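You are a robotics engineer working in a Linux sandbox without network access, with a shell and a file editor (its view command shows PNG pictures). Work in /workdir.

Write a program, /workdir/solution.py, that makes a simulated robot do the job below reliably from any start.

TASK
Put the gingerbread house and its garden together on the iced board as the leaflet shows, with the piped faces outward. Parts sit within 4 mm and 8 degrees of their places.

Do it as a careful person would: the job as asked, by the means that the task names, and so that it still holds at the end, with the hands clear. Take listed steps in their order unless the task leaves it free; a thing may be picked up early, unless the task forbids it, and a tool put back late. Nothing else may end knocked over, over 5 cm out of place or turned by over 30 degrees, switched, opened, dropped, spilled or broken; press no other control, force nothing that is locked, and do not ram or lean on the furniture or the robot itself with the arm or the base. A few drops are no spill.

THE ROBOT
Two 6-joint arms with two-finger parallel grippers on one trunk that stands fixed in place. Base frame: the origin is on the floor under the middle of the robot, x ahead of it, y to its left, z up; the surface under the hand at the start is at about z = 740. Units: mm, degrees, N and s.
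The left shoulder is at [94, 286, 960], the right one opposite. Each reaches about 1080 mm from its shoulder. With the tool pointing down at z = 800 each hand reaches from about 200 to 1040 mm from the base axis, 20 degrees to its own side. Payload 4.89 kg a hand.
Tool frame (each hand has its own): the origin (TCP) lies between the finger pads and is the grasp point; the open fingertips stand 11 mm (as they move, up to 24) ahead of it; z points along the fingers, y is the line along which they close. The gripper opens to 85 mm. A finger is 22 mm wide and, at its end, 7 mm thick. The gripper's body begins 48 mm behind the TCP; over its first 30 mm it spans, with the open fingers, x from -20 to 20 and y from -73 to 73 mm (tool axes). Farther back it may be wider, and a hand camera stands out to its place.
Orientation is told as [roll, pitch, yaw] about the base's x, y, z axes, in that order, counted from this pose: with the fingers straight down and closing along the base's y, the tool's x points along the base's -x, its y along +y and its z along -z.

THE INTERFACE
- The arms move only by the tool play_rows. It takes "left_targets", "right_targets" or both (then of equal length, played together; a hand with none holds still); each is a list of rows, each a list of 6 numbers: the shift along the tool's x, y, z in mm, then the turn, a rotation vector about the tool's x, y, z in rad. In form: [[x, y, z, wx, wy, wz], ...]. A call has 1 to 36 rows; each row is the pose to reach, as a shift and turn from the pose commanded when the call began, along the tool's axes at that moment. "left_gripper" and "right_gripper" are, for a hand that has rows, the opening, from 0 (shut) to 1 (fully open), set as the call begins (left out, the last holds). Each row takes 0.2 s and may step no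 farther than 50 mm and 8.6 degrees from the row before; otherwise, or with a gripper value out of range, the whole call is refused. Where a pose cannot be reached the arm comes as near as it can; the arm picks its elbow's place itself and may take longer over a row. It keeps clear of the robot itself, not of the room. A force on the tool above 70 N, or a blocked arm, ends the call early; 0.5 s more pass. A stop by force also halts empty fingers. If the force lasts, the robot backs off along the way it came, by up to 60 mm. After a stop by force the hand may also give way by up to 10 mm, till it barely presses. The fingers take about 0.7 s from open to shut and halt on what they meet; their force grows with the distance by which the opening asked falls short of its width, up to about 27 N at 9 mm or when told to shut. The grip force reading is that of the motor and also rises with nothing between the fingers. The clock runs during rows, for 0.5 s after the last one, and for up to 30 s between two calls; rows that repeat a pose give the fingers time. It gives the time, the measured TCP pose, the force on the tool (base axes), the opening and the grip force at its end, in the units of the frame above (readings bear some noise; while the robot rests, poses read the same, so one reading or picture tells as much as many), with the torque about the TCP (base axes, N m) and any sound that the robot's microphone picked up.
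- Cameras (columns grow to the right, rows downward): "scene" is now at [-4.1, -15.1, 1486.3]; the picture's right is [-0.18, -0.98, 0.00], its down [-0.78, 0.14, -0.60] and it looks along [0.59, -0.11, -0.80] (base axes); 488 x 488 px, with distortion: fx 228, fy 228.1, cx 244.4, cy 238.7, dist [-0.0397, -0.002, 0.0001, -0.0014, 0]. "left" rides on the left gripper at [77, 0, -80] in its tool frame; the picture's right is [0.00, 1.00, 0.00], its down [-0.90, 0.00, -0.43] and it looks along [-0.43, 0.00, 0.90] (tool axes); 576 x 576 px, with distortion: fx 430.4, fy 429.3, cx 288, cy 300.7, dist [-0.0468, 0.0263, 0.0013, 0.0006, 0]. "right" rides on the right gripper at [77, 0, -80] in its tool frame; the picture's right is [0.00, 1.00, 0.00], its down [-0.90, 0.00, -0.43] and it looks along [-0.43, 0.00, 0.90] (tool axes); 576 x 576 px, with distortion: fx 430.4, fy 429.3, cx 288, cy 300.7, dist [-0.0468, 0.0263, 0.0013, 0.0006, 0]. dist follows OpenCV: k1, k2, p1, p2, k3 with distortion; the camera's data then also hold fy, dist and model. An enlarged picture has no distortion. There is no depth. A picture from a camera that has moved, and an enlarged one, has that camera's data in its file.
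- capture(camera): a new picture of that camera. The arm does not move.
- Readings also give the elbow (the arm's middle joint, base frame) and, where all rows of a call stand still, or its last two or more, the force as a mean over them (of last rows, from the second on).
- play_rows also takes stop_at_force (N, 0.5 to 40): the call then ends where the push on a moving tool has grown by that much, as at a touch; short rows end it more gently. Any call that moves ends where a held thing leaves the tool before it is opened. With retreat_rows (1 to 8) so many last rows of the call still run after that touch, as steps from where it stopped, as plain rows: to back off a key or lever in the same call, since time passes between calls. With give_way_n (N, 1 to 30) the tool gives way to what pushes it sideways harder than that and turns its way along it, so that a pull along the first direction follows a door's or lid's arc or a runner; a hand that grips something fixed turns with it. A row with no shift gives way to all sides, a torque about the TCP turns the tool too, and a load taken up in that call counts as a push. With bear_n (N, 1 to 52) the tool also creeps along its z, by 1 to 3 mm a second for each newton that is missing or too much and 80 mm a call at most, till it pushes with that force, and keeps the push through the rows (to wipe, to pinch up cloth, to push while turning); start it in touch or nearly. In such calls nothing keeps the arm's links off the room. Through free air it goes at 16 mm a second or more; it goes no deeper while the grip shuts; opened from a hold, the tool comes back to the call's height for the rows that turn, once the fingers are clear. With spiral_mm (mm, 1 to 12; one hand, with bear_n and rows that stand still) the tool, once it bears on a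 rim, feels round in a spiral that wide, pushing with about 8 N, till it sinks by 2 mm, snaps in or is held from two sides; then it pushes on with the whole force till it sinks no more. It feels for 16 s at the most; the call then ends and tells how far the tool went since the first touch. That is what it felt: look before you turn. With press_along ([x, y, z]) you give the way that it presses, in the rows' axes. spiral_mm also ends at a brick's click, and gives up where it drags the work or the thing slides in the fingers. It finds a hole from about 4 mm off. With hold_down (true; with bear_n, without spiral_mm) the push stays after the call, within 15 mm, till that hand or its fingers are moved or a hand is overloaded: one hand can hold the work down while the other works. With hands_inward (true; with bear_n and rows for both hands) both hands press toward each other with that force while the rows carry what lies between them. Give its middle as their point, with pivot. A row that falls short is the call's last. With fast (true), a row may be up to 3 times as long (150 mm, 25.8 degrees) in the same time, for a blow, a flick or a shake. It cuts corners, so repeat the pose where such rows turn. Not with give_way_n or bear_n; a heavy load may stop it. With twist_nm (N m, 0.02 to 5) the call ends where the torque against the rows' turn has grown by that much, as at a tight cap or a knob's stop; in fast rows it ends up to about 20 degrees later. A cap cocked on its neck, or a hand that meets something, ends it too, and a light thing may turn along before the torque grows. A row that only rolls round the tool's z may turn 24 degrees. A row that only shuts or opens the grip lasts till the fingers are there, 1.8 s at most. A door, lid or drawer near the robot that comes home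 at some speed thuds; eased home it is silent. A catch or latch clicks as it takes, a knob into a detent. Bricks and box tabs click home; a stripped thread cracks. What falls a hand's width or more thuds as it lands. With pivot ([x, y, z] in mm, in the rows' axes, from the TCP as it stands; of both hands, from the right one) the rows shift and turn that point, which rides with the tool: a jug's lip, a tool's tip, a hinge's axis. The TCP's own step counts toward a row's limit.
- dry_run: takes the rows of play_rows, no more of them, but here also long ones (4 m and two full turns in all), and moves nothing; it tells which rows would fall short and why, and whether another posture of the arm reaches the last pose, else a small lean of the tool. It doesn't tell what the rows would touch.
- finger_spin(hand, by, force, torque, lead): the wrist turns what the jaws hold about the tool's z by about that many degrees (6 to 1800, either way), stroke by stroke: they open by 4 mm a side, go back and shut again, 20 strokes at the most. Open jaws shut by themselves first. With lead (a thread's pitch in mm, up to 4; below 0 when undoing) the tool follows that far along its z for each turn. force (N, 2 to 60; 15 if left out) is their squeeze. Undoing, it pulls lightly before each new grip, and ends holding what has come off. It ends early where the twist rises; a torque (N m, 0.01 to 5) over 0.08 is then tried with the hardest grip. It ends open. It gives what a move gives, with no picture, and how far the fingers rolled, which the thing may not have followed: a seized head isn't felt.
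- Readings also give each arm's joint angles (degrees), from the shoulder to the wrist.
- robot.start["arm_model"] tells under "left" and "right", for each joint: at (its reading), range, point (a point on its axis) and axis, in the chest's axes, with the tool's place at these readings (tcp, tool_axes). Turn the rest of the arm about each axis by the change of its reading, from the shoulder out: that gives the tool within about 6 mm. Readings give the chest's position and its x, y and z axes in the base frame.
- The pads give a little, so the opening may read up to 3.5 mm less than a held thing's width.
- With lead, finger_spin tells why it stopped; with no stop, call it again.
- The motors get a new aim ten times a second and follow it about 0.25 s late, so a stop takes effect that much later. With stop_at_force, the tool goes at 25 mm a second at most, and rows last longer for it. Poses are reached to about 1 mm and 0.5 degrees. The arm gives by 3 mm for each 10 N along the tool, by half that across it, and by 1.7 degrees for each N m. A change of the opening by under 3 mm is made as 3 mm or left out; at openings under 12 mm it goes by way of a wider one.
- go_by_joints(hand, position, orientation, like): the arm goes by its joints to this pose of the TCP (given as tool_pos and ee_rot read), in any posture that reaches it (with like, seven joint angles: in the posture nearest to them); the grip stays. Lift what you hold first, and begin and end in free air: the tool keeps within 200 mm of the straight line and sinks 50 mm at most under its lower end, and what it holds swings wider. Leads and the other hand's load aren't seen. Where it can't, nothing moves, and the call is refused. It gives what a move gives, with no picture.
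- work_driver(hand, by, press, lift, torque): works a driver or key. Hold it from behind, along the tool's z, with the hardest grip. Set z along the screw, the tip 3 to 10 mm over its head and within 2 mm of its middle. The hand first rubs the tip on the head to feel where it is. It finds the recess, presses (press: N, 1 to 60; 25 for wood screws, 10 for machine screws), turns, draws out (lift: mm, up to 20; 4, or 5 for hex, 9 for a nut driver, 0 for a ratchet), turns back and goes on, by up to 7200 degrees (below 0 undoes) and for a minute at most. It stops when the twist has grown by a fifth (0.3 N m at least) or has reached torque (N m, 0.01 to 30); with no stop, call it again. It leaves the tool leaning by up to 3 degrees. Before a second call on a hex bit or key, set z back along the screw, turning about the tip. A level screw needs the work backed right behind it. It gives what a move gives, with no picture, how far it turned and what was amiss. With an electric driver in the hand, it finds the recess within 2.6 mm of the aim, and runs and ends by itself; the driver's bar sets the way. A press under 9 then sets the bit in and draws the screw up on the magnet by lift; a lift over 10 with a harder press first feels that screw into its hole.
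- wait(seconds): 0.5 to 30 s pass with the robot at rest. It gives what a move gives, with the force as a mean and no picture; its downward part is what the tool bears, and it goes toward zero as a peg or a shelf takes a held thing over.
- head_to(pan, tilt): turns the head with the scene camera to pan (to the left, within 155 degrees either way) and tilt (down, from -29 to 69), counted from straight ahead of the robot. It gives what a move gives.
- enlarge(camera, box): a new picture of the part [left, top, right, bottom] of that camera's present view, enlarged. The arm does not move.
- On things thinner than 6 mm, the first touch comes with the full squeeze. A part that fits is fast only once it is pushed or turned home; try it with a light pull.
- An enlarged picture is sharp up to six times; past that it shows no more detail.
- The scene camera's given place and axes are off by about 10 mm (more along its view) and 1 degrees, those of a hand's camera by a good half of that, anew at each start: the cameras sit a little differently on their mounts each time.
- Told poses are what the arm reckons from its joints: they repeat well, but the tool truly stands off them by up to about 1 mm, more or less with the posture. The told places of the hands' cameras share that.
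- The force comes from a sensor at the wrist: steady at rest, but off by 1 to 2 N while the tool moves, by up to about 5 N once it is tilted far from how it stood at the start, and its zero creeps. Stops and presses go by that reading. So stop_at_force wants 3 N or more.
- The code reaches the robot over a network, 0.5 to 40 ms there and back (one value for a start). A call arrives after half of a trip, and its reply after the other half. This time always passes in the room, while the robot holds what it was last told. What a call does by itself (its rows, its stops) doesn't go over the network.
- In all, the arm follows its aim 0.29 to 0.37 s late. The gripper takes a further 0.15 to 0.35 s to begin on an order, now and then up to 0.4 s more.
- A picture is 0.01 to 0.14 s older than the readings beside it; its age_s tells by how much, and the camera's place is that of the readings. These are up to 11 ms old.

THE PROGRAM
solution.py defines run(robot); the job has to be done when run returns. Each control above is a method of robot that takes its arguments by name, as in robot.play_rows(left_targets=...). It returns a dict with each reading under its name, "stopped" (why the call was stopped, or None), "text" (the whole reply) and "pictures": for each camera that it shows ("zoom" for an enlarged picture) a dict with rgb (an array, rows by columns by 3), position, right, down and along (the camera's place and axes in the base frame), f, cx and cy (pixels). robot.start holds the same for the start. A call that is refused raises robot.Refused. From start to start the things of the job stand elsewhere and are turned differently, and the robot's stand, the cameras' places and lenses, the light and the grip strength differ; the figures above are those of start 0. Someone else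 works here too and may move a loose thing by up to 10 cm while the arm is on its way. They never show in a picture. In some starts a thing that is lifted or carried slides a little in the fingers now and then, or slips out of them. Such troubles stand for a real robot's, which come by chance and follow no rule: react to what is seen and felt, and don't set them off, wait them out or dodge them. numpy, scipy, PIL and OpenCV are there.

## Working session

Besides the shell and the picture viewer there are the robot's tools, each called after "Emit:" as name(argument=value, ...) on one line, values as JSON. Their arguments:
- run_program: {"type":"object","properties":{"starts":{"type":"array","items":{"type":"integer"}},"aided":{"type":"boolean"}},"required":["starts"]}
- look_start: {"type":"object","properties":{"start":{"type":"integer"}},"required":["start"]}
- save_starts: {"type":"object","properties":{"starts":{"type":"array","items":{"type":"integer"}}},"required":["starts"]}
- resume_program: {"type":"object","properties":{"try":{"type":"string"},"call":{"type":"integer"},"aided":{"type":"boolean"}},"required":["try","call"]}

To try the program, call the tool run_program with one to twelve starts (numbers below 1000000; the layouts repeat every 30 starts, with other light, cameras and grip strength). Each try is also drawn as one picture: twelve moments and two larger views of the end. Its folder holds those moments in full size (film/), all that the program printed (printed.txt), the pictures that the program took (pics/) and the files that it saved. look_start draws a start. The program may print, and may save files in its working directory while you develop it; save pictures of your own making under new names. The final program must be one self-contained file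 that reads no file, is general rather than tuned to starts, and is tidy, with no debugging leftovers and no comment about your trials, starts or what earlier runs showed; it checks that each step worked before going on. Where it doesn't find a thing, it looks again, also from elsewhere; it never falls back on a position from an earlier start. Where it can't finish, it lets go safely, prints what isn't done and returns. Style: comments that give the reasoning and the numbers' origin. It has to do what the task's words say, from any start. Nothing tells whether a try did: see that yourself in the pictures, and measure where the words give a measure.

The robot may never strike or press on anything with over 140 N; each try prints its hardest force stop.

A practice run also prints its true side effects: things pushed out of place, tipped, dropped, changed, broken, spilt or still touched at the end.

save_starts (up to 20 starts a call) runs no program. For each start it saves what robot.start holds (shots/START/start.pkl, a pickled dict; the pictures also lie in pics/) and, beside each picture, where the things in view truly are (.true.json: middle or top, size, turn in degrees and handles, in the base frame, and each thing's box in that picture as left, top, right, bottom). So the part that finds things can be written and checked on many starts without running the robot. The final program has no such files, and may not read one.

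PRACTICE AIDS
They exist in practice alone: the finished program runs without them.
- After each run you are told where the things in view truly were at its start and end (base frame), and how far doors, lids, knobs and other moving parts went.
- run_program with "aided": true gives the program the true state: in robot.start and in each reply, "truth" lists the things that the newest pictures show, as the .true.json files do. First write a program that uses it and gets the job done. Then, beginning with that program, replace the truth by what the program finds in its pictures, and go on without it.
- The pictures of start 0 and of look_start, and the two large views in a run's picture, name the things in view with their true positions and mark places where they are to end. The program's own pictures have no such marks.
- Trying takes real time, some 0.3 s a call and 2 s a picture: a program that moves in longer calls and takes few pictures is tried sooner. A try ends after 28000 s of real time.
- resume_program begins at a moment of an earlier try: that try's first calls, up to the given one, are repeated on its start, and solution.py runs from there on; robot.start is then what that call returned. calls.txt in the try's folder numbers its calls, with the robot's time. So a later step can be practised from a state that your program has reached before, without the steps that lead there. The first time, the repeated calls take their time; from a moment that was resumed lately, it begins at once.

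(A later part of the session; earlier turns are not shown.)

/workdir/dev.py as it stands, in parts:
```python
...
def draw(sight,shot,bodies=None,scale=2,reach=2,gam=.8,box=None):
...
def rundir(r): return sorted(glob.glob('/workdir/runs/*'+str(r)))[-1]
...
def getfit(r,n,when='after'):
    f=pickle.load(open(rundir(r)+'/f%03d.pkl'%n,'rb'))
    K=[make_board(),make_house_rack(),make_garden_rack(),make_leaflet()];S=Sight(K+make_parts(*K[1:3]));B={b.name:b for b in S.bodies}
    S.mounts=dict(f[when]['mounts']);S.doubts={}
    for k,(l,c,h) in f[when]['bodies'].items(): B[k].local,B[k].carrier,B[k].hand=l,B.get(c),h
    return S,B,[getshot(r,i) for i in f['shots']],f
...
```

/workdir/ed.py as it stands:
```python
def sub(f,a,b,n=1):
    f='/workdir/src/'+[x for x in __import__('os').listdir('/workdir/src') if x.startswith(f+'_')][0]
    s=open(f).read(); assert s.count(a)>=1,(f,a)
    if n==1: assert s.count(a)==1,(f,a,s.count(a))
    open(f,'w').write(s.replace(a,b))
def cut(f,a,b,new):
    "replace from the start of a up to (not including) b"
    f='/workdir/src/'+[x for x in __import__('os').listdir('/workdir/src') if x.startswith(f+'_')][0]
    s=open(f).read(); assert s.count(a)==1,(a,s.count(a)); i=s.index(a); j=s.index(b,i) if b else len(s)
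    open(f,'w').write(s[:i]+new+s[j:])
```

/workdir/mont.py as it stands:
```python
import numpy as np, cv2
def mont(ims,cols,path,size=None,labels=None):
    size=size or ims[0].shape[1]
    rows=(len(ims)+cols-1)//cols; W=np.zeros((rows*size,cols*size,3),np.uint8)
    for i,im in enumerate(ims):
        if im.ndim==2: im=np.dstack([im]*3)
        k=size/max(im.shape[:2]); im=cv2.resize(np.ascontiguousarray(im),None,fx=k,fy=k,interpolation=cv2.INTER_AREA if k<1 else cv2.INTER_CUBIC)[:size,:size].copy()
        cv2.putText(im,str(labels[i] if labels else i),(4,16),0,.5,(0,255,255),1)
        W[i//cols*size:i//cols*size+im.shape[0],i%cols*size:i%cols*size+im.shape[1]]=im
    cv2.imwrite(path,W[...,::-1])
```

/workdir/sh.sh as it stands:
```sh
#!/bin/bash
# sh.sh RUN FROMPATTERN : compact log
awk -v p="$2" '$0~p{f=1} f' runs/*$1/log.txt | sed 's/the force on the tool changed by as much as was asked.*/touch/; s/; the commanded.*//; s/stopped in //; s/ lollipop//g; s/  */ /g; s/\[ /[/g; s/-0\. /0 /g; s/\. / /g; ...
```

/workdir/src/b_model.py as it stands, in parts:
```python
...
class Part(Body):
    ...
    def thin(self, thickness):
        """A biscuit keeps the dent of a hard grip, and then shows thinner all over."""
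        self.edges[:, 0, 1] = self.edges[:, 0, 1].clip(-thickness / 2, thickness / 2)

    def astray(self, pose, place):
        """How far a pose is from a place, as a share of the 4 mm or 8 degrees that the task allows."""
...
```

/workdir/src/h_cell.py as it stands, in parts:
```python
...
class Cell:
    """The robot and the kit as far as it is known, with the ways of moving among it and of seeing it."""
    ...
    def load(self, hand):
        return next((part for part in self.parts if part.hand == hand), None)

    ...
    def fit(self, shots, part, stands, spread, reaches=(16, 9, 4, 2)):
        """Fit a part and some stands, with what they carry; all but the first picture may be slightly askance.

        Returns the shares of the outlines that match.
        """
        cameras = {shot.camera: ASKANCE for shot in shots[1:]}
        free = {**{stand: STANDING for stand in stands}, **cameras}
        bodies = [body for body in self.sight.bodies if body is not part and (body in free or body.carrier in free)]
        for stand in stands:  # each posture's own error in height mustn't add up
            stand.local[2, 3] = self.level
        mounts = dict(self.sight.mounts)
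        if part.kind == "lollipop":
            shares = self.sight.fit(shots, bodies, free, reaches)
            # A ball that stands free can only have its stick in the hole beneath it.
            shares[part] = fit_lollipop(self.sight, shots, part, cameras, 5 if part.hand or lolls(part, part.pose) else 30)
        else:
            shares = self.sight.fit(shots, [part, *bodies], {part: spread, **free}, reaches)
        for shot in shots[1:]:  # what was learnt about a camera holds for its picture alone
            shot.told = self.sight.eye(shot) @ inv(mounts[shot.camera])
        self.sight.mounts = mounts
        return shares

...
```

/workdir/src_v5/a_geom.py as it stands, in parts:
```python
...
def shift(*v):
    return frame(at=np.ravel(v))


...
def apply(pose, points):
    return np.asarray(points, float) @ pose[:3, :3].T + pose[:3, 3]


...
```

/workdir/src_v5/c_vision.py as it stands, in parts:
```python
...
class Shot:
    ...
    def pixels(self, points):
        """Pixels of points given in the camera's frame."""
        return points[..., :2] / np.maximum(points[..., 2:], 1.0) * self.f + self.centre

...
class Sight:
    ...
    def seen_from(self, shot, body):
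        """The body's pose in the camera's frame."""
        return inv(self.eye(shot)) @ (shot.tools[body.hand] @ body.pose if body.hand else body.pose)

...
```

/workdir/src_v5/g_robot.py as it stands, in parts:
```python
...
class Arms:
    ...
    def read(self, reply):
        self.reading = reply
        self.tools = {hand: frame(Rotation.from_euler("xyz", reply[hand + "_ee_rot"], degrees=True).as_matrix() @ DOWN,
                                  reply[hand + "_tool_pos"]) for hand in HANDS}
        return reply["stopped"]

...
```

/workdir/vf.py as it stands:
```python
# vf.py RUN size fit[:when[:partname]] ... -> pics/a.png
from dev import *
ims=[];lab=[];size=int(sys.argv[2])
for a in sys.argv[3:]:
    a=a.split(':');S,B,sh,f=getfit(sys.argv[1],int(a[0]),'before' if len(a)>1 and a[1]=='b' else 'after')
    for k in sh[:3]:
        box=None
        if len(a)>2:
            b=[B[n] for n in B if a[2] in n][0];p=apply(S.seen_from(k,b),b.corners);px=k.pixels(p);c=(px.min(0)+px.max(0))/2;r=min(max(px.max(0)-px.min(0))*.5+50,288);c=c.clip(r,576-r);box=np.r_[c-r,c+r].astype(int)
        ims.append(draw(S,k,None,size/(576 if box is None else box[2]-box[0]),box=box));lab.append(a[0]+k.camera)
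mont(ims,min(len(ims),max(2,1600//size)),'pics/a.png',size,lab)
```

```bash
cd /workdir && export OMP_NUM_THREADS=1 OPENBLAS_NUM_THREADS=1 && cat > th.py <<'EOF'
# th.py runs : in-hand fits vs truth
from dev import *
NAME={'right wall':'gingerbread wall','left wall':'gingerbread wall','right roof':'gingerbread roof','left roof':'gingerbread roof','tall tree':'tall tree biscuit','short tree':'short tree biscuit','fence':'gingerbread fence'}
for r in sys.argv[1:]:
  thick={};n=0;carry={}
  for fn in range(1,len(glob.glob(rundir(r)+'/f[0-9]*.pkl'))+1):
    f=pickle.load(open(rundir(r)+'/f%03d.pkl'%fn,'rb'))
    held=[k for k,v in f['before']['bodies'].items() if v[2]]
    if not held: carry={}
    if not held or held[0] not in f['free'] or 'lolli' in held[0] or f['reaches'][0]!=16: continue
    name=held[0];S,B,sh,f=getfit(r,fn,'before');p=B[name];k=sh[0]
    d=[pickle.load(open(rundir(r)+'/s%03d.pkl'%i,'rb')) for i in f['shots']]
    if 'candy' not in name: p.thin(d[0]['w'][p.hand])
    p.pivot=shift(apply(inv(p.local),(0,0,12))*(1,0,1))
    if name in carry: p.local=carry[name]
    T=sum([x['truth'] or [] for x in d],[])
    def err():
        pose=k.tools[p.hand]@p.pose;c=apply(pose,p.middle)
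        ts=[t for t in T if t['name']==NAME.get(name,name) and np.linalg.norm(np.array(t['centre'])-c)<40]
        if not ts: return np.zeros(4)
        return np.r_[(c-ts[0]['centre'])@pose[:3,:3],0 if 'candy' in name else np.degrees(np.arccos(pose[2,2]))-ts[0].get('tilt',0)]
    C=Cell.__new__(Cell);C.sight=S;C.level=np.mean([B[x].pose[2,3] for x in('board','house rack','garden rack')])
    stands=[B[x] for x in f['free'] if x in('board','house rack','garden rack')]
    e0=err();start=p.local;across=np.abs(start[1,:3])
    shares=C.fit(sh,p,stands,(*1-0.3*across,.6,.6,.6));share=shares.pop(p);e1=err();close=p.local;n+=1
    wide=0;e2=e1
    if share<.8:
        p.local=start
        wide=S.fit(sh,[p],{p:(*8-7.5*across,*0.5+8*across)},(45,28,16,9,4,2))[p];e2=err()
        if wide<=share+.08: p.local=close
    carry[name]=p.local
    if wide>share+.08 or np.abs(e1).max()>2.2: print(r[1:3],r[9:],fn,name,e0.round(1),'close',e1.round(1),'%.2f'%share,'wide',e2.round(1),'%.2f'%wide,'TAKEN' if wide>share+.08 else '',flush=True)
  print(r,n)
EOF
(python3 th.py 033_start4 033_start9 033_start21 033_start1 033_start2 033_start3 033_start5 023_start6 023_start10 023_start13 023_start14 > o1.txt 2>&1 &) ; python3 th.py 033_start11 033_start12 033_start16 033_start17 033_start19 023_start15 023_start20 023_start11 023_start12 023_start17 023_start9 > o2.txt 2>&1; sleep 30; cat o1.txt o2.txt | sed 's/  */ /g'
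```

```text
033_start4 35
33 9 78 fence [2.3 0.3 3.8 1.1] close [ 0.9 -0.1 3. 1.6] 0.84 wide [ 0.9 -0.1 3. 1.6] 0.00 
33 9 80 fence [ 1.3 -0.1 2.8 1.6] close [1.2 0. 1.9 1.8] 0.72 wide [-1.1 -0.1 -0.4 4.1] 0.83 TAKEN
33 9 82 fence [-1. -0.5 -0.2 -5.2] close [ 0.5 -0.8 -0.2 -5.4] 0.84 wide [ 0.5 -0.8 -0.2 -5.4] 0.00 
33 9 83 fence [ 0.5 -0. -0.7 -4.7] close [ 0.7 0. -0.8 -4.8] 0.82 wide [ 0.7 0. -0.8 -4.8] 0.00 
33 9 84 fence [ 0. -0.2 -0.4 -4.7] close [ 0.2 -0.2 -0.4 -4.6] 0.67 wide [-0.1 -0.2 -0.7 -1.9] 0.69 
33 9 86 fence [ 1.1 -0.6 -1.1 -4.7] close [ 1.1 -0.6 -1. -4.4] 0.84 wide [ 1.1 -0.6 -1. -4.4] 0.00 
33 9 87 fence [ 0.4 -0.3 -4.6 -0.3] close [-0.1 -0.1 -3.2 -0. ] 0.56 wide [ 0.6 -0.1 -1. -0.7] 0.72 TAKEN
033_start9 45
33 21 26 window gable [ 2.1 0.6 30.5 -1.8] close [ 1.6 0.7 30.6 -1.8] 0.11 wide [ 0.2 0.3 11. -0.2] 0.69 TAKEN
33 21 28 window gable [ 0.6 0.2 11.6 -0.5] close [ 0.8 0.2 8.7 -0.8] 0.84 wide [ 0.8 0.2 8.7 -0.8] 0.00 
33 21 30 window gable [ 0.2 0. 8.2 -0.7] close [-0.2 -0.8 2.4 0.3] 0.87 wide [-0.2 -0.8 2.4 0.3] 0.00 
33 21 67 fence [ 0.1 0.6 1.8 -1.2] close [-0.1 1.3 0.7 -1. ] 0.58 wide [-0.8 0.9 0. 0. ] 0.74 TAKEN
033_start21 35
033_start1 17
33 2 34 left roof [-0.3 0.2 -1.6 0. ] close [-0.3 -0.8 -2.3 0.3] 1.00 wide [-0.3 -0.8 -2.3 0.3] 0.00 
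33 2 36 left roof [-1.6 -1. -2.6 0.7] close [-1.6 -1. -2.5 0.7] 0.94 wide [-1.6 -1. -2.5 0.7] 0.00 
33 2 47 tall tree [-2.3 -1.1 -1.2 0.7] close [-2.6 -1.2 -1.2 0.5] 0.80 wide [-2.6 -1.2 -1.2 0.5] 0.00 
33 2 48 tall tree [-2.8 -0.9 -1.5 0.5] close [-2.7 -1. -1.6 0.5] 0.80 wide [-2.7 -1. -1.6 0.5] 0.82 
33 2 49 tall tree [-3.3 -1.9 -1.8 0.5] close [-3.3 -1.8 -1.7 0.5] 0.83 wide [-3.3 -1.8 -1.7 0.5] 0.00 
33 2 50 tall tree [-2.7 -1.5 -1.2 0.1] close [-2.7 -1.6 -1.3 0.1] 0.82 wide [-2.7 -1.6 -1.3 0.1] 0.00 
033_start2 37
33 3 42 left roof [-1.2 1.8 0.7 0.3] close [-1.2 2.3 0.4 0.3] 0.93 wide [-1.2 2.3 0.4 0.3] 0.00 
33 3 51 tall tree [ 2.1 -0.9 -1.1 0.2] close [ 2.4 -0.9 -0.9 0.4] 0.82 wide [ 2.4 -0.9 -0.9 0.4] 0.00 
33 3 53 tall tree [ 2.3 -1.3 -0.7 0.2] close [ 2.3 -1.3 -0.7 0. ] 0.86 wide [ 2.3 -1.3 -0.7 0. ] 0.00 
33 3 54 tall tree [ 2.3 -0.9 -1.1 0. ] close [ 2.3 -0.9 -1.2 0.1] 0.87 wide [ 2.3 -0.9 -1.2 0.1] 0.00 
33 3 66 fence [ 0.1 -0.6 0.5 -1.4] close [-0.1 -0.4 -0.3 -1.3] 0.56 wide [ 0.5 -0.9 -1.2 0. ] 0.83 TAKEN
033_start3 30
33 5 60 tall tree [ 1. 0.3 -2.4 0.5] close [ 0.9 0.4 -2.3 0.4] 0.79 wide [ 0.8 0.4 -2.2 0.3] 0.79 
33 5 62 tall tree [ 0.9 0.3 -3.3 -0.5] close [ 1.1 0.5 -2.3 -0.7] 0.79 wide [ 1.3 0.4 -2.1 -0.2] 0.78 
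033_start5 32
23 6 25 window gable [-0.7 -0.5 -2.3 0.3] close [-0.9 -0.3 -2.5 0.4] 0.96 wide [-0.9 -0.3 -2.5 0.4] 0.00 
023_start6 20
23 10 17 door gable [-6.9 -0.3 19.4 -2.7] close [-4.6 -0.2 18.5 -1.9] 0.17 wide [-1.1 0.6 -1.7 0.1] 0.96 TAKEN
023_start10 20
23 13 68 short tree [ 0.2 0.8 -1.3 0.2] close [-0.3 1. -0.5 0.4] 0.66 wide [-0.5 1. -0.4 0.7] 0.79 TAKEN
023_start13 27
23 14 27 right roof [-0.1 1.2 6.5 0. ] close [ 0.5 1.3 2.3 -0.2] 0.95 wide [ 0.5 1.3 2.3 -0.2] 0.00 
023_start14 21
33 11 18 left wall [ 1.7 -0.2 -0.6 0.1] close [ 2.2 -0.1 -1.2 0.1] 0.96 wide [ 2.2 -0.1 -1.2 0.1] 0.00 
033_start11 34
033_start12 30
033_start16 32
033_start17 30
033_start19 35
23 15 26 right roof [2.7 0.8 5.9 0.3] close [1. 1.1 2.3 0.3] 0.93 wide [1. 1.1 2.3 0.3] 0.00 
23 15 40 tall tree [-0.8 0.5 -1.4 -0.5] close [-0.5 0.6 -2.3 -0.5] 0.89 wide [-0.5 0.6 -2.3 -0.5] 0.00 
023_start15 21
023_start20 22
023_start11 21
23 12 40 tall tree [ 0.3 -1. -2.1 -0.5] close [ 0.4 -1. -2.2 -0.4] 0.87 wide [ 0.4 -1. -2.2 -0.4] 0.00 
23 12 49 fence [-0.2 0.1 -2.2 -0.5] close [-0.3 0.1 -2.2 -0.4] 0.82 wide [-0.3 0.1 -2.2 -0.4] 0.00 
23 12 57 fence [ 0.9 0.3 -1.8 -0.3] close [ 0.9 0.4 -2.2 -0.3] 0.85 wide [ 0.9 0.4 -2.2 -0.3] 0.00 
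023_start12 24
23 17 13 left wall [-1.1 -0.5 9.4 -2.9] close [ 0.4 -0.1 8.9 -2.2] 0.33 wide [ 0.4 -0.7 -0.9 0.1] 0.97 TAKEN
23 17 17 left wall [ 1.5 0.3 -1. -0.2] close [ 2.2 0.7 -1. -0.2] 0.94 wide [ 2.2 0.7 -1. -0.2] 0.00 
23 17 25 window gable [ 1.4 -0.1 5.6 -2.9] close [-0.5 -0.7 0.7 -1. ] 0.78 wide [-0.1 0.4 -0.7 0.3] 0.90 TAKEN
23 17 59 fence [ 0.4 0.6 -1.4 0.3] close [ 0.5 0.6 -1.3 0.3] 0.42 wide [ 2.4 0.7 -1.7 0.4] 0.53 TAKEN
23 17 61 fence [ 2.6 0.3 -0.6 -0.6] close [ 2.3 0.6 -1.1 -0.6] 0.28 wide [ 3.9 0.5 -2.4 -0.4] 0.56 TAKEN
023_start17 22
23 9 15 left wall [ 0.5 -0. -1.4 -1. ] close [-1.1 0.8 -2.5 -0.8] 0.95 wide [-1.1 0.8 -2.5 -0.8] 0.00 
023_start9 18
```

```bash
cd /workdir && export OMP_NUM_THREADS=1 OPENBLAS_NUM_THREADS=1 && ./sh.sh 033_start21 "take call.*window" 170 | head -16; python3 vf.py 033_start21 500 27 29 30
```

```text
take call 187 window gable ('right', 'last', 'tilt 0/0')
 f25 s75 window gable [0 0.7 0 0 -0.1 0.4] 0.96; house rack [0.3 -0.4 -0.3 0 0 -0.3] 0.85;
 jaws 4.4 -> 4.9, 28.7 N
put call 199 window gable ('right', 'last', 'tilt 0/0')
 f26 s78 window gable [-0.5 0.4 -0.1 0.1 0.1 -0.6] 0.10; board [0.5 -0.4 -0.1 0 0 0 ] 0.76;
 f27 s78 window gable [2.7 0.9 -30 0.4 -1.8 0.2] 0.56;
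 f28 s81 window gable [-2.4 0.3 -1.9 0.1 0.2 0.2] 0.76; board [-0.2 0.2 0 0 0 0 ] 0.76;
 f29 s81 window gable [-1 -0.8 -2.5 0.1 0 1 ] 0.82;
 f30 s84 window gable [-0.2 -0.2 0.5 -0.3 0 0 ] 0.81; board [0.1 0.2 0.2 0 0 -0.1] 0.60;
check call 221 window gable ('right', 'last', 'tilt 0/0')
 f31 s87 window gable [0 -0.2 0 0.7 -0.2 -0.1] 0.68; board [0.4 0.2 0 0 0 0.1] 0.76;
 => off [0.2 -0.7 0.2 0.2 0 0.2] 0.25
plan call 224 right roof 
 cost 1.6 moves 1
take call 225 right roof ('right', 'last', 'tilt 15/46')
 f32 s90 right roof [0 -0.2 0.6 -0.1 0 0.1] 0.97; garden rack [0.2 -0.6 -0.1 0 0 0.2] 0.88;
```

View /workdir/pics/a.png

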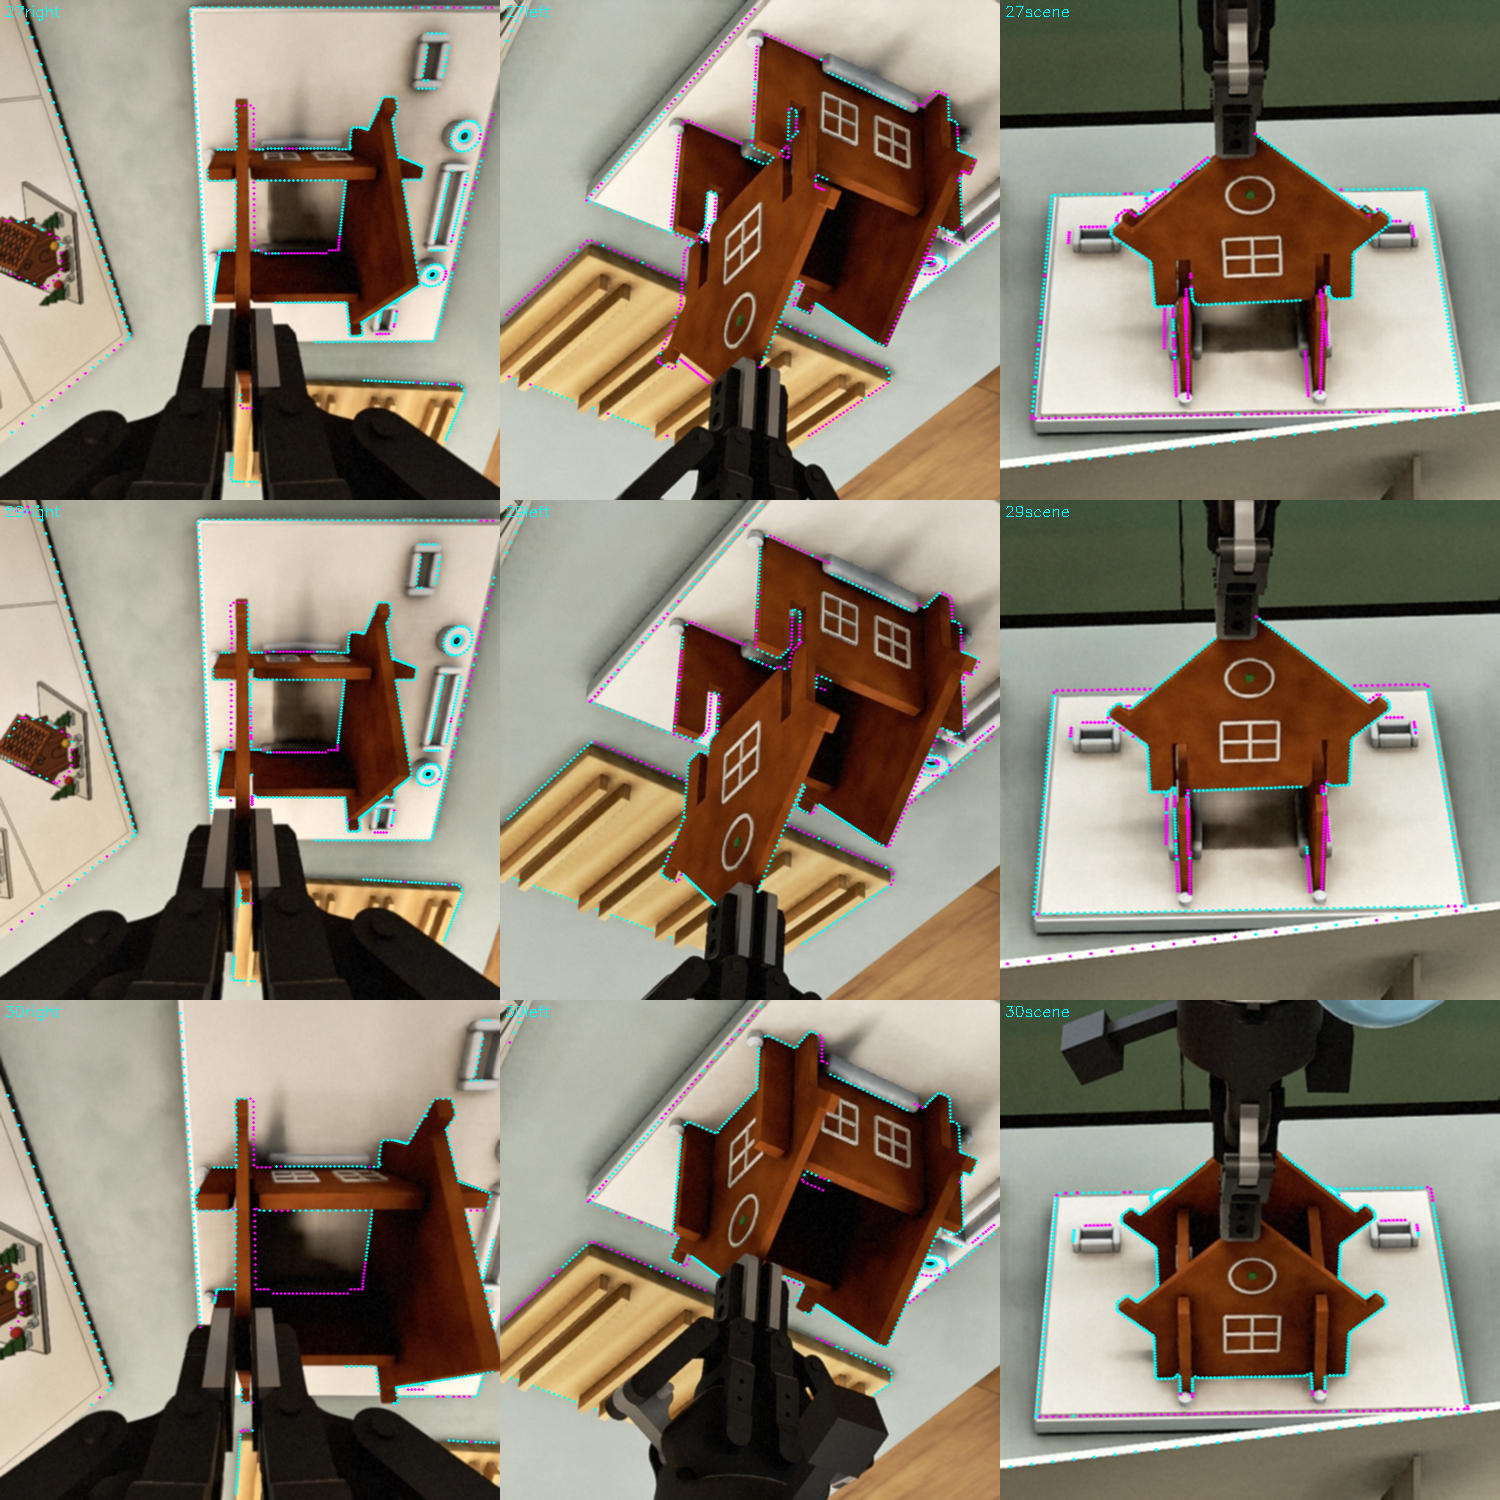

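```bash
cd /workdir && export OMP_NUM_THREADS=1 OPENBLAS_NUM_THREADS=1 && cat > th.py <<'EOF'
# th.py runs : in-hand fits vs truth, variants
from dev import *
NAME={'right wall':'gingerbread wall','left wall':'gingerbread wall','right roof':'gingerbread roof','left roof':'gingerbread roof','tall tree':'tall tree biscuit','short tree':'short tree biscuit','fence':'gingerbread fence'}
def true_up(S,shots,part,stands,level):
    cameras={s.camera:ASKANCE for s in shots[1:]}
    free={**{st:STANDING for st in stands},**cameras}
    bodies=[b for b in S.bodies if b is not part and (b in free or b.carrier in free)]
    for st in stands: st.local[2,3]=level
    mounts=dict(S.mounts);S.fit(shots,bodies,free,(16,9,4,2))
    for s in shots[1:]: s.told=S.eye(s)@inv(mounts[s.camera])
    S.mounts=mounts
def pfit(S,sh,p,spread,reaches,k):
    m=dict(S.mounts);r=S.fit(sh,[p],{p:spread,**({s.camera:np.array(ASKANCE)*k for s in sh[1:]} if k else {})},reaches)[p];S.mounts=m;return r
def variant(S,sh,p,k,sp):
    start=p.local;across=np.abs(start[1,:3])
    share=pfit(S,sh,p,(*sp-(sp-.7)*across,*0.6+(sp-1)*across),(16,9,4,2),k);best=(share+.08,p.local,share,0)
    if share<.8:
        for slide in (0,20):
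            p.local=shift(0,0,slide)@start
            w=pfit(S,sh,p,(*8-7.5*across,*0.5+4*across),(45,28,16,9,4,2),k)
            if w>best[0]: best=(w,p.local,w,1)
    p.local=best[1];return best[2:]
R=[]
for r in sys.argv[2:]:
  carry={}
  for fn in range(1,len(glob.glob(rundir(r)+'/f[0-9]*.pkl'))+1):
    f=pickle.load(open(rundir(r)+'/f%03d.pkl'%fn,'rb'))
    held=[k for k,v in f['before']['bodies'].items() if v[2]]
    if not held: carry={}
    if not held or held[0] not in f['free'] or 'lolli' in held[0] or f['reaches'][0]!=16: continue
    name=held[0];S,B,sh,f=getfit(r,fn,'before');p=B[name];k=sh[0]
    d=[pickle.load(open(rundir(r)+'/s%03d.pkl'%i,'rb')) for i in f['shots']]
    if 'candy' not in name: p.thin(d[0]['w'][p.hand])
    p.pivot=shift(apply(inv(p.local),(0,0,12))*(1,0,1));p0=p.local
    T=sum([x['truth'] or [] for x in d],[])
    def err():
        pose=k.tools[p.hand]@p.pose;c=apply(pose,p.middle)
        ts=[t for t in T if t['name']==NAME.get(name,name) and np.linalg.norm(np.array(t['centre'])-c)<40]
        if not ts: return np.zeros(4)
        return np.r_[(c-ts[0]['centre'])@pose[:3,:3],0 if 'candy' in name else np.degrees(np.arccos(pose[2,2]))-ts[0].get('tilt',0)]
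    level=np.mean([B[x].pose[2,3] for x in('board','house rack','garden rack')])
    stands=[B[x] for x in f['free'] if x in('board','house rack','garden rack')]
    e0=err();true_up(S,sh,p,stands,level);row=[]
    for v in ((0,1),(.4,1),(0,2),(.4,2)):
        p.local=carry.get(v,p0);s,w=variant(S,sh,p,*v);carry[v]=p.local;row.append(np.r_[err(),s,w])
    R.append((r,fn,name,e0,np.array(row)))
pickle.dump(R,open(sys.argv[1],'wb'))
EOF
(python3 th.py h1.pkl 033_start4 033_start9 033_start21 033_start1 033_start2 033_start3 033_start5 023_start6 023_start10 023_start13 023_start14 > o1.txt 2>&1 &) ; python3 th.py h2.pkl 033_start11 033_start12 033_start16 033_start17 033_start19 023_start15 023_start20 023_start11 023_start12 023_start17 023_start9 > o2.txt 2>&1; sleep 45; cat o1.txt o2.txt; cat > t.py <<'EOF'
from dev import *
R=pickle.load(open('h1.pkl','rb'))+pickle.load(open('h2.pkl','rb'))
A=np.array([r[4] for r in R]);print(A.shape)
print('rms',np.sqrt((A[...,:4]**2).mean(0)));print('share',A[...,4].mean(0),np.percentile(A[...,4],[1,5],axis=0),'wide',A[...,5].sum(0));print('>3',(np.abs(A[...,:4]).max(2)>3).sum(0))
for r in R:
    if np.abs(r[4][:,:4]).max()>3 or r[4][:,4].min()<.5: print(r[0][1:3],r[0][9:],r[1],r[2],r[3].round(),*['%s %.2f%s'%(x[:4].round().astype(int),x[4],'*'*int(x[5])) for x in r[4]])
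EOF
python3 t.py | sed 's/  */ /g'
```

```text
Traceback (most recent call last):
  File "/workdir/t.py", line 2, in <module>
    R=pickle.load(open('h1.pkl','rb'))+pickle.load(open('h2.pkl','rb'))
                  ~~~~^^^^^^^^^^^^^^^
FileNotFoundError: [Errno 2] No such file or directory: 'h1.pkl'
```

```bash
cd /workdir && export OMP_NUM_THREADS=1 OPENBLAS_NUM_THREADS=1 && while pgrep -f th.py >/dev/null; do sleep 5; done; cat o1.txt; python3 t.py | sed 's/  */ /g'
```

```text
(608, 4, 6)
rms [[1.05 0.83 1.14 0.54]
 [1. 0.78 1.14 0.51]
 [0.97 0.83 1.12 0.51]
 [1.04 0.78 1.13 0.5 ]]
share [0.88 0.9 0.88 0.9 ] [[0.63 0.69 0.63 0.68]
 [0.72 0.76 0.73 0.75]] wide [14. 11. 6. 5.]
>3 [6 9 7 8]
33 9 78 fence [2. 0. 4. 1.] [1 0 3 2] 0.81 [1 0 3 1] 0.86 [0 0 2 1] 0.81 [1 0 2 1] 0.87
33 9 82 fence [ 1. -1. -0. -6.] [ 1 -1 0 -3] 0.77 [ 1 -1 1 -2] 0.86 [ 1 -1 0 -1] 0.75 [ 1 -1 1 -1] 0.90
33 9 87 fence [ 0. -0. -5. -1.] [ 1 0 -1 0] 0.72* [ 0 0 -3 3] 0.72 [ 0 0 -2 4] 0.68 [ 0 0 -2 3] 0.73
33 21 26 window gable [ 2. 1. 31. -2.] [ 0 0 11 0] 0.70* [1 1 8 0] 0.81* [ 0 0 11 0] 0.70* [1 1 8 0] 0.81*
33 21 28 window gable [ 3. 1. 1. -1.] [ 1 -1 2 0] 0.94 [ 1 0 5 -1] 0.93 [ 1 0 1 -1] 0.96 [ 1 0 1 -1] 0.97
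33 2 49 tall tree [-3. -2. -2. 0.] [-3 -2 -2 0] 0.79 [-3 -2 -2 1] 0.78 [-3 -2 -2 0] 0.79 [-3 -2 -2 1] 0.78
23 6 25 window gable [-1. -1. -2. 0.] [-1 0 -3 0] 0.93 [ 0 0 -2 0] 0.94 [-1 0 -3 0] 0.93 [ 0 0 -3 0] 0.98
33 11 17 left wall [ 2. -1. -1. 0.] [ 2 -1 -1 0] 0.95 [ 3 -1 -2 0] 0.95 [ 2 -1 -1 0] 0.96 [ 3 -1 -2 0] 0.95
23 12 57 fence [ 1. 1. -2. -0.] [ 0 1 -3 0] 0.85 [ 0 0 -2 0] 0.87 [ 0 0 -3 0] 0.83 [ 0 0 -3 0] 0.85
23 17 13 left wall [-1. -1. 9. -3.] [ 3 -1 -2 0] 0.94* [ 3 -1 -2 0] 0.98* [ 3 -1 -2 0] 0.94* [ 3 -1 -2 0] 0.98*
23 17 17 left wall [ 5. -0. -5. -1.] [ 3 0 -2 0] 0.89 [ 3 0 -2 0] 0.96 [ 3 0 -2 0] 0.88 [ 3 0 -2 0] 0.95
23 17 59 fence [ 1. -1. -1. -0.] [ 6 0 -4 1] 0.58* [ 8 0 -5 2] 0.75* [ 6 0 -4 1] 0.58* [ 8 0 -5 2] 0.75*
23 17 61 fence [ 1. -1. -0. -1.] [13 0 -9 2] 0.92* [ 9 0 -6 0] 0.83* [ 6 0 -4 -1] 0.83 [ 9 0 -5 0] 0.83
```

```bash
cd /workdir && export OMP_NUM_THREADS=1 OPENBLAS_NUM_THREADS=1 && cat > t.py <<'EOF'
import sys;sys.argv=['x','/dev/null']
exec(open('th.py').read())
ims=[]
for r,fn in (('033_start21',26),('023_start17',59),('023_start17',61)):
    S,B,sh,f=getfit(r,fn,'before');p=[b for b in B.values() if b.hand][0]
    d=[pickle.load(open(rundir(r)+'/s%03d.pkl'%i,'rb')) for i in f['shots']];p.thin(d[0]['w'][p.hand]);p.pivot=shift(apply(inv(p.local),(0,0,12))*(1,0,1));p0=p.local
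    t0=[s.told for s in sh]
    true_up(S,sh,p,[B['board']],B['board'].pose[2,3]);print([deg(inv(a)@s.told).round(2) for a,s in zip(t0,sh)])
    print(variant(S,sh,p,0,2),deg(p.local@inv(p0)),d[0]['w'])
    for k in sh:
        px=k.pixels(apply(S.seen_from(k,p),p.corners));c=(px.min(0)+px.max(0))/2;rr=min(max(px.max(0)-px.min(0))*.5+70,288);c=c.clip(rr,576-rr);box=np.r_[c-rr,c+rr].astype(int)
        ims.append(draw(S,k,None,480/(box[2]-box[0]),box=box))
mont(ims,3,'pics/a.png',480,['']*9)
EOF
python3 t.py
```

```text
[array([0., 0., 0., 0., 0., 0.]), array([ 0.08,  0.01, -0.57,  0.07,  0.03, -0.  ]), array([-0.19, -0.86,  0.08,  0.45, -0.06,  0.01])]
(np.float64(0.6963562753036437), 1) [ 3.47 -0.47 19.83 -0.11 -1.74  0.03] {'left': 85.3, 'right': 5.2}
[array([0., 0., 0., 0., 0., 0.]), array([-0.14,  0.08, -0.02, -0.04, -0.05,  0.04]), array([ 0.1 ,  0.12, -0.47,  0.05, -0.01,  0.13])]
(np.float64(0.6666666666666666), 1) [-2.53  0.16  8.94 -0.08 -4.96 -0.11] {'left': 16.0, 'right': 4.8}
[array([0., 0., 0., 0., 0., 0.]), array([-0.18,  0.09, -0.02, -0.04, -0.07,  0.05]), array([ 0.14,  0.13, -0.5 ,  0.05,  0.01,  0.12])]
(np.float64(0.6666666666666666), 1) [-2.81  0.15 10.91 -0.08 -4.19 -0.11] {'left': 16.0, 'right': 4.8}
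```

View /workdir/pics/a.png

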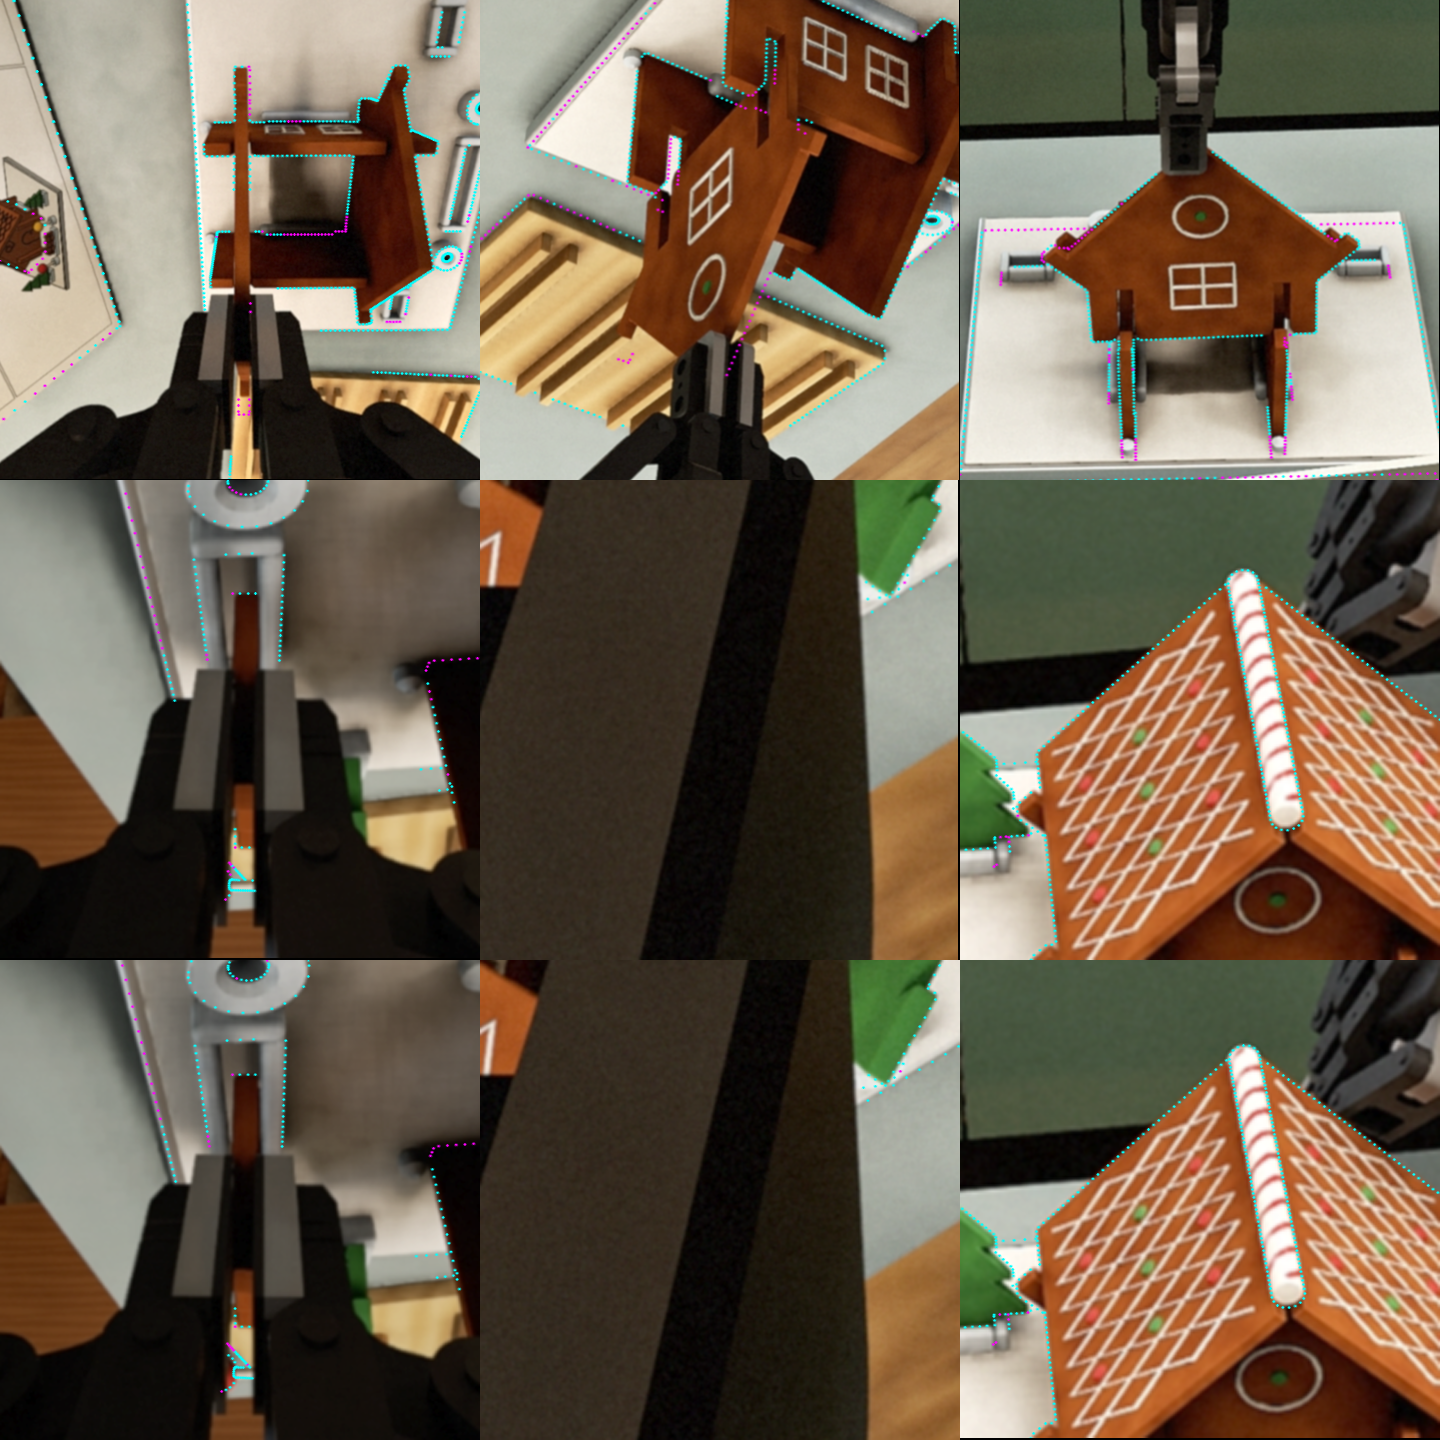

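```bash
cd /workdir && export OMP_NUM_THREADS=1 OPENBLAS_NUM_THREADS=1 && cat > t.py <<'EOF'
from ed import *
sub('b','''        self.edges[:, 0, 1] = self.edges[:, 0, 1].clip(-thickness / 2, thickness / 2)
''','''        self.edges[:, 0, 1] = self.edges[:, 0, 1].clip(-thickness / 2, thickness / 2)
        self.planes[np.abs(self.planes[..., 1]) > 0.99, 3] = -self.edges[:, 0, 1].max()
''')
sub('h','''        for shot in shots[1:]:  # what was learnt about a camera holds for its picture alone
            shot.told = self.sight.eye(shot) @ inv(mounts[shot.camera])
''','')
s=open('th.py').read()
s=s[:s.index('def true_up')]+'''def variant(C,sh,p,stands,sp,thr):
    start=p.local;across=np.abs(start[1,:3]);snug=(*sp-(sp-.7)*across,*0.6+(sp-1)*across)
    share=C.fit(sh,p,stands,snug)[p];best=(share+.08,p.local,share,0)
    if share<thr:
        p.local=start
        C.sight.fit(sh,[p],{p:(*12-11.5*across,*0.5+4*across)},(60,40,25,16,9))
        w=C.fit(sh,p,stands,snug)[p]
        if w>best[0]: best=(w,p.local,w,1)
    p.local=best[1];return best[2:]
'''+s[s.index('R=[]'):]
s=s.replace("e0=err();true_up(S,sh,p,stands,level);row=[]","e0=err();row=[];C=Cell.__new__(Cell);C.sight=S;C.level=level;s0=[x.local.copy() for x in stands]")
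s=s.replace("((0,1),(.4,1),(0,2),(.4,2))","((1,.9),(2,.9))").replace("p.local=carry.get(v,p0);s,w=variant(S,sh,p,*v)","[x.set(y.copy()) for x,y in zip(stands,s0)];p.local=carry.get(v,p0);s,w=variant(C,sh,p,stands,*v)")
open('th.py','w').write(s)
EOF
python3 t.py; cat > th2.py <<'EOF'
from dev import *
R=pickle.load(open('h1.pkl','rb'))+pickle.load(open('h2.pkl','rb'))
A=np.array([r[4] for r in R]);print(A.shape)
print('rms',np.sqrt((A[...,:4]**2).mean(0)));print('share',A[...,4].mean(0),np.percentile(A[...,4],[1,5],axis=0),'wide',A[...,5].sum(0));print('>3',(np.abs(A[...,:4]).max(2)>3).sum(0))
for r in R:
    if np.abs(r[4][:,:4]).max()>3 or r[4][:,4].min()<.55 or r[4][:,5].any(): print(r[0][1:3],r[0][9:],r[1],r[2],r[3].round(),*['%s %.2f%s'%(x[:4].round().astype(int),x[4],'*'*int(x[5])) for x in r[4]])
EOF
(python3 th.py h1.pkl 033_start4 033_start9 033_start21 033_start1 033_start2 033_start3 033_start5 023_start6 023_start10 023_start13  > o1.txt 2>&1 &) ; python3 th.py h2.pkl 023_start14 033_start11 033_start12 033_start16 033_start17 033_start19 023_start15 023_start20 023_start11 023_start12 023_start17 023_start9 > o2.txt 2>&1; while pgrep -f th.py >/dev/null; do sleep 3; done; cat o1.txt o2.txt; python3 th2.py | sed 's/  */ /g'
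```

```text
Still running in the background as job /tmp/bash_jobs.1000/067457d4902e (pid 9862).
```

```bash
cat /tmp/bash_jobs.1000/067457d4902e/stdout
```

```text
(608, 2, 6)
rms [[0.85 0.79 0.97 0.58]
 [0.84 0.8 1. 0.53]]
share [0.89 0.89] [[0.69 0.69]
 [0.75 0.75]] wide [15. 5.]
>3 [5 3]
33 9 70 fence [ 0. 1. -1. 0.] [ 1 1 0 -1] 0.84* [ 0 1 -1 -1] 0.73
33 9 78 fence [2. 0. 4. 1.] [1 0 3 2] 0.83 [0 0 2 1] 0.81
33 9 80 fence [ 1. -0. 1. 1.] [1 0 1 5] 0.81* [1 0 0 1] 0.80
33 9 82 fence [ 1. -1. -0. -6.] [ 1 -1 1 -5] 0.80 [ 0 -1 0 -1] 0.87
33 9 83 fence [ 1. -0. -0. -4.] [ 0 0 -1 -1] 0.89* [ 0 0 -1 -1] 0.89
33 9 87 fence [ 0. -0. -5. -1.] [ 1 0 -1 0] 0.70* [ 0 0 -2 4] 0.70
33 21 26 window gable [ 2. 1. 31. -2.] [ 0 0 -1 0] 0.97* [ 0 0 -1 0] 0.96*
33 21 67 fence [ 0. 1. 2. -1.] [-1 0 0 0] 0.80* [-1 0 0 -1] 0.75
33 2 49 tall tree [-3. -2. -2. 0.] [-3 -2 -2 0] 0.84 [-3 -2 -2 0] 0.86
33 3 66 fence [ 0. 0. 0. -1.] [ 0 -1 -1 0] 0.85* [ 0 -1 -1 -1] 0.83
23 6 57 fence [ 1. -0. -0. -0.] [1 1 1 0] 0.76* [0 1 1 0] 0.76*
23 10 17 door gable [-7. -0. 19. -3.] [-1 1 -2 0] 0.91* [-1 1 -2 0] 0.92*
23 10 38 candy stick [-0. 1. -1. 0.] [ 0 1 -1 0] 0.55 [ 0 1 -1 0] 0.55
23 13 11 right wall [ 1. 0. -1. 0.] [0 1 2 0] 0.94 [1 1 4 0] 0.93
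23 13 68 short tree [ 0. 1. -1. 0.] [-1 1 0 1] 0.75* [ 0 1 -1 1] 0.79*
33 16 63 fence [ 0. -0. -1. 0.] [ 0 0 -1 -1] 0.93* [ 0 0 -1 0] 0.89
33 17 62 fence [ 1. 1. -1. -1.] [-2 1 -1 0] 0.85 [-1 1 0 0] 0.92*
23 11 49 fence [ 1. -0. -2. 1.] [ 1 0 -1 1] 0.85* [ 1 0 -2 1] 0.77
23 12 53 fence [1. 1. 2. 1.] [ 1 1 -2 0] 0.80* [ 1 1 -1 1] 0.73
23 17 13 left wall [-1. -1. 9. -3.] [ 1 0 -1 0] 0.99* [0 0 0 0] 0.94
23 17 61 fence [ 1. -1. -0. -1.] [-5 1 1 3] 0.76* [ 1 0 -1 0] 0.77
```

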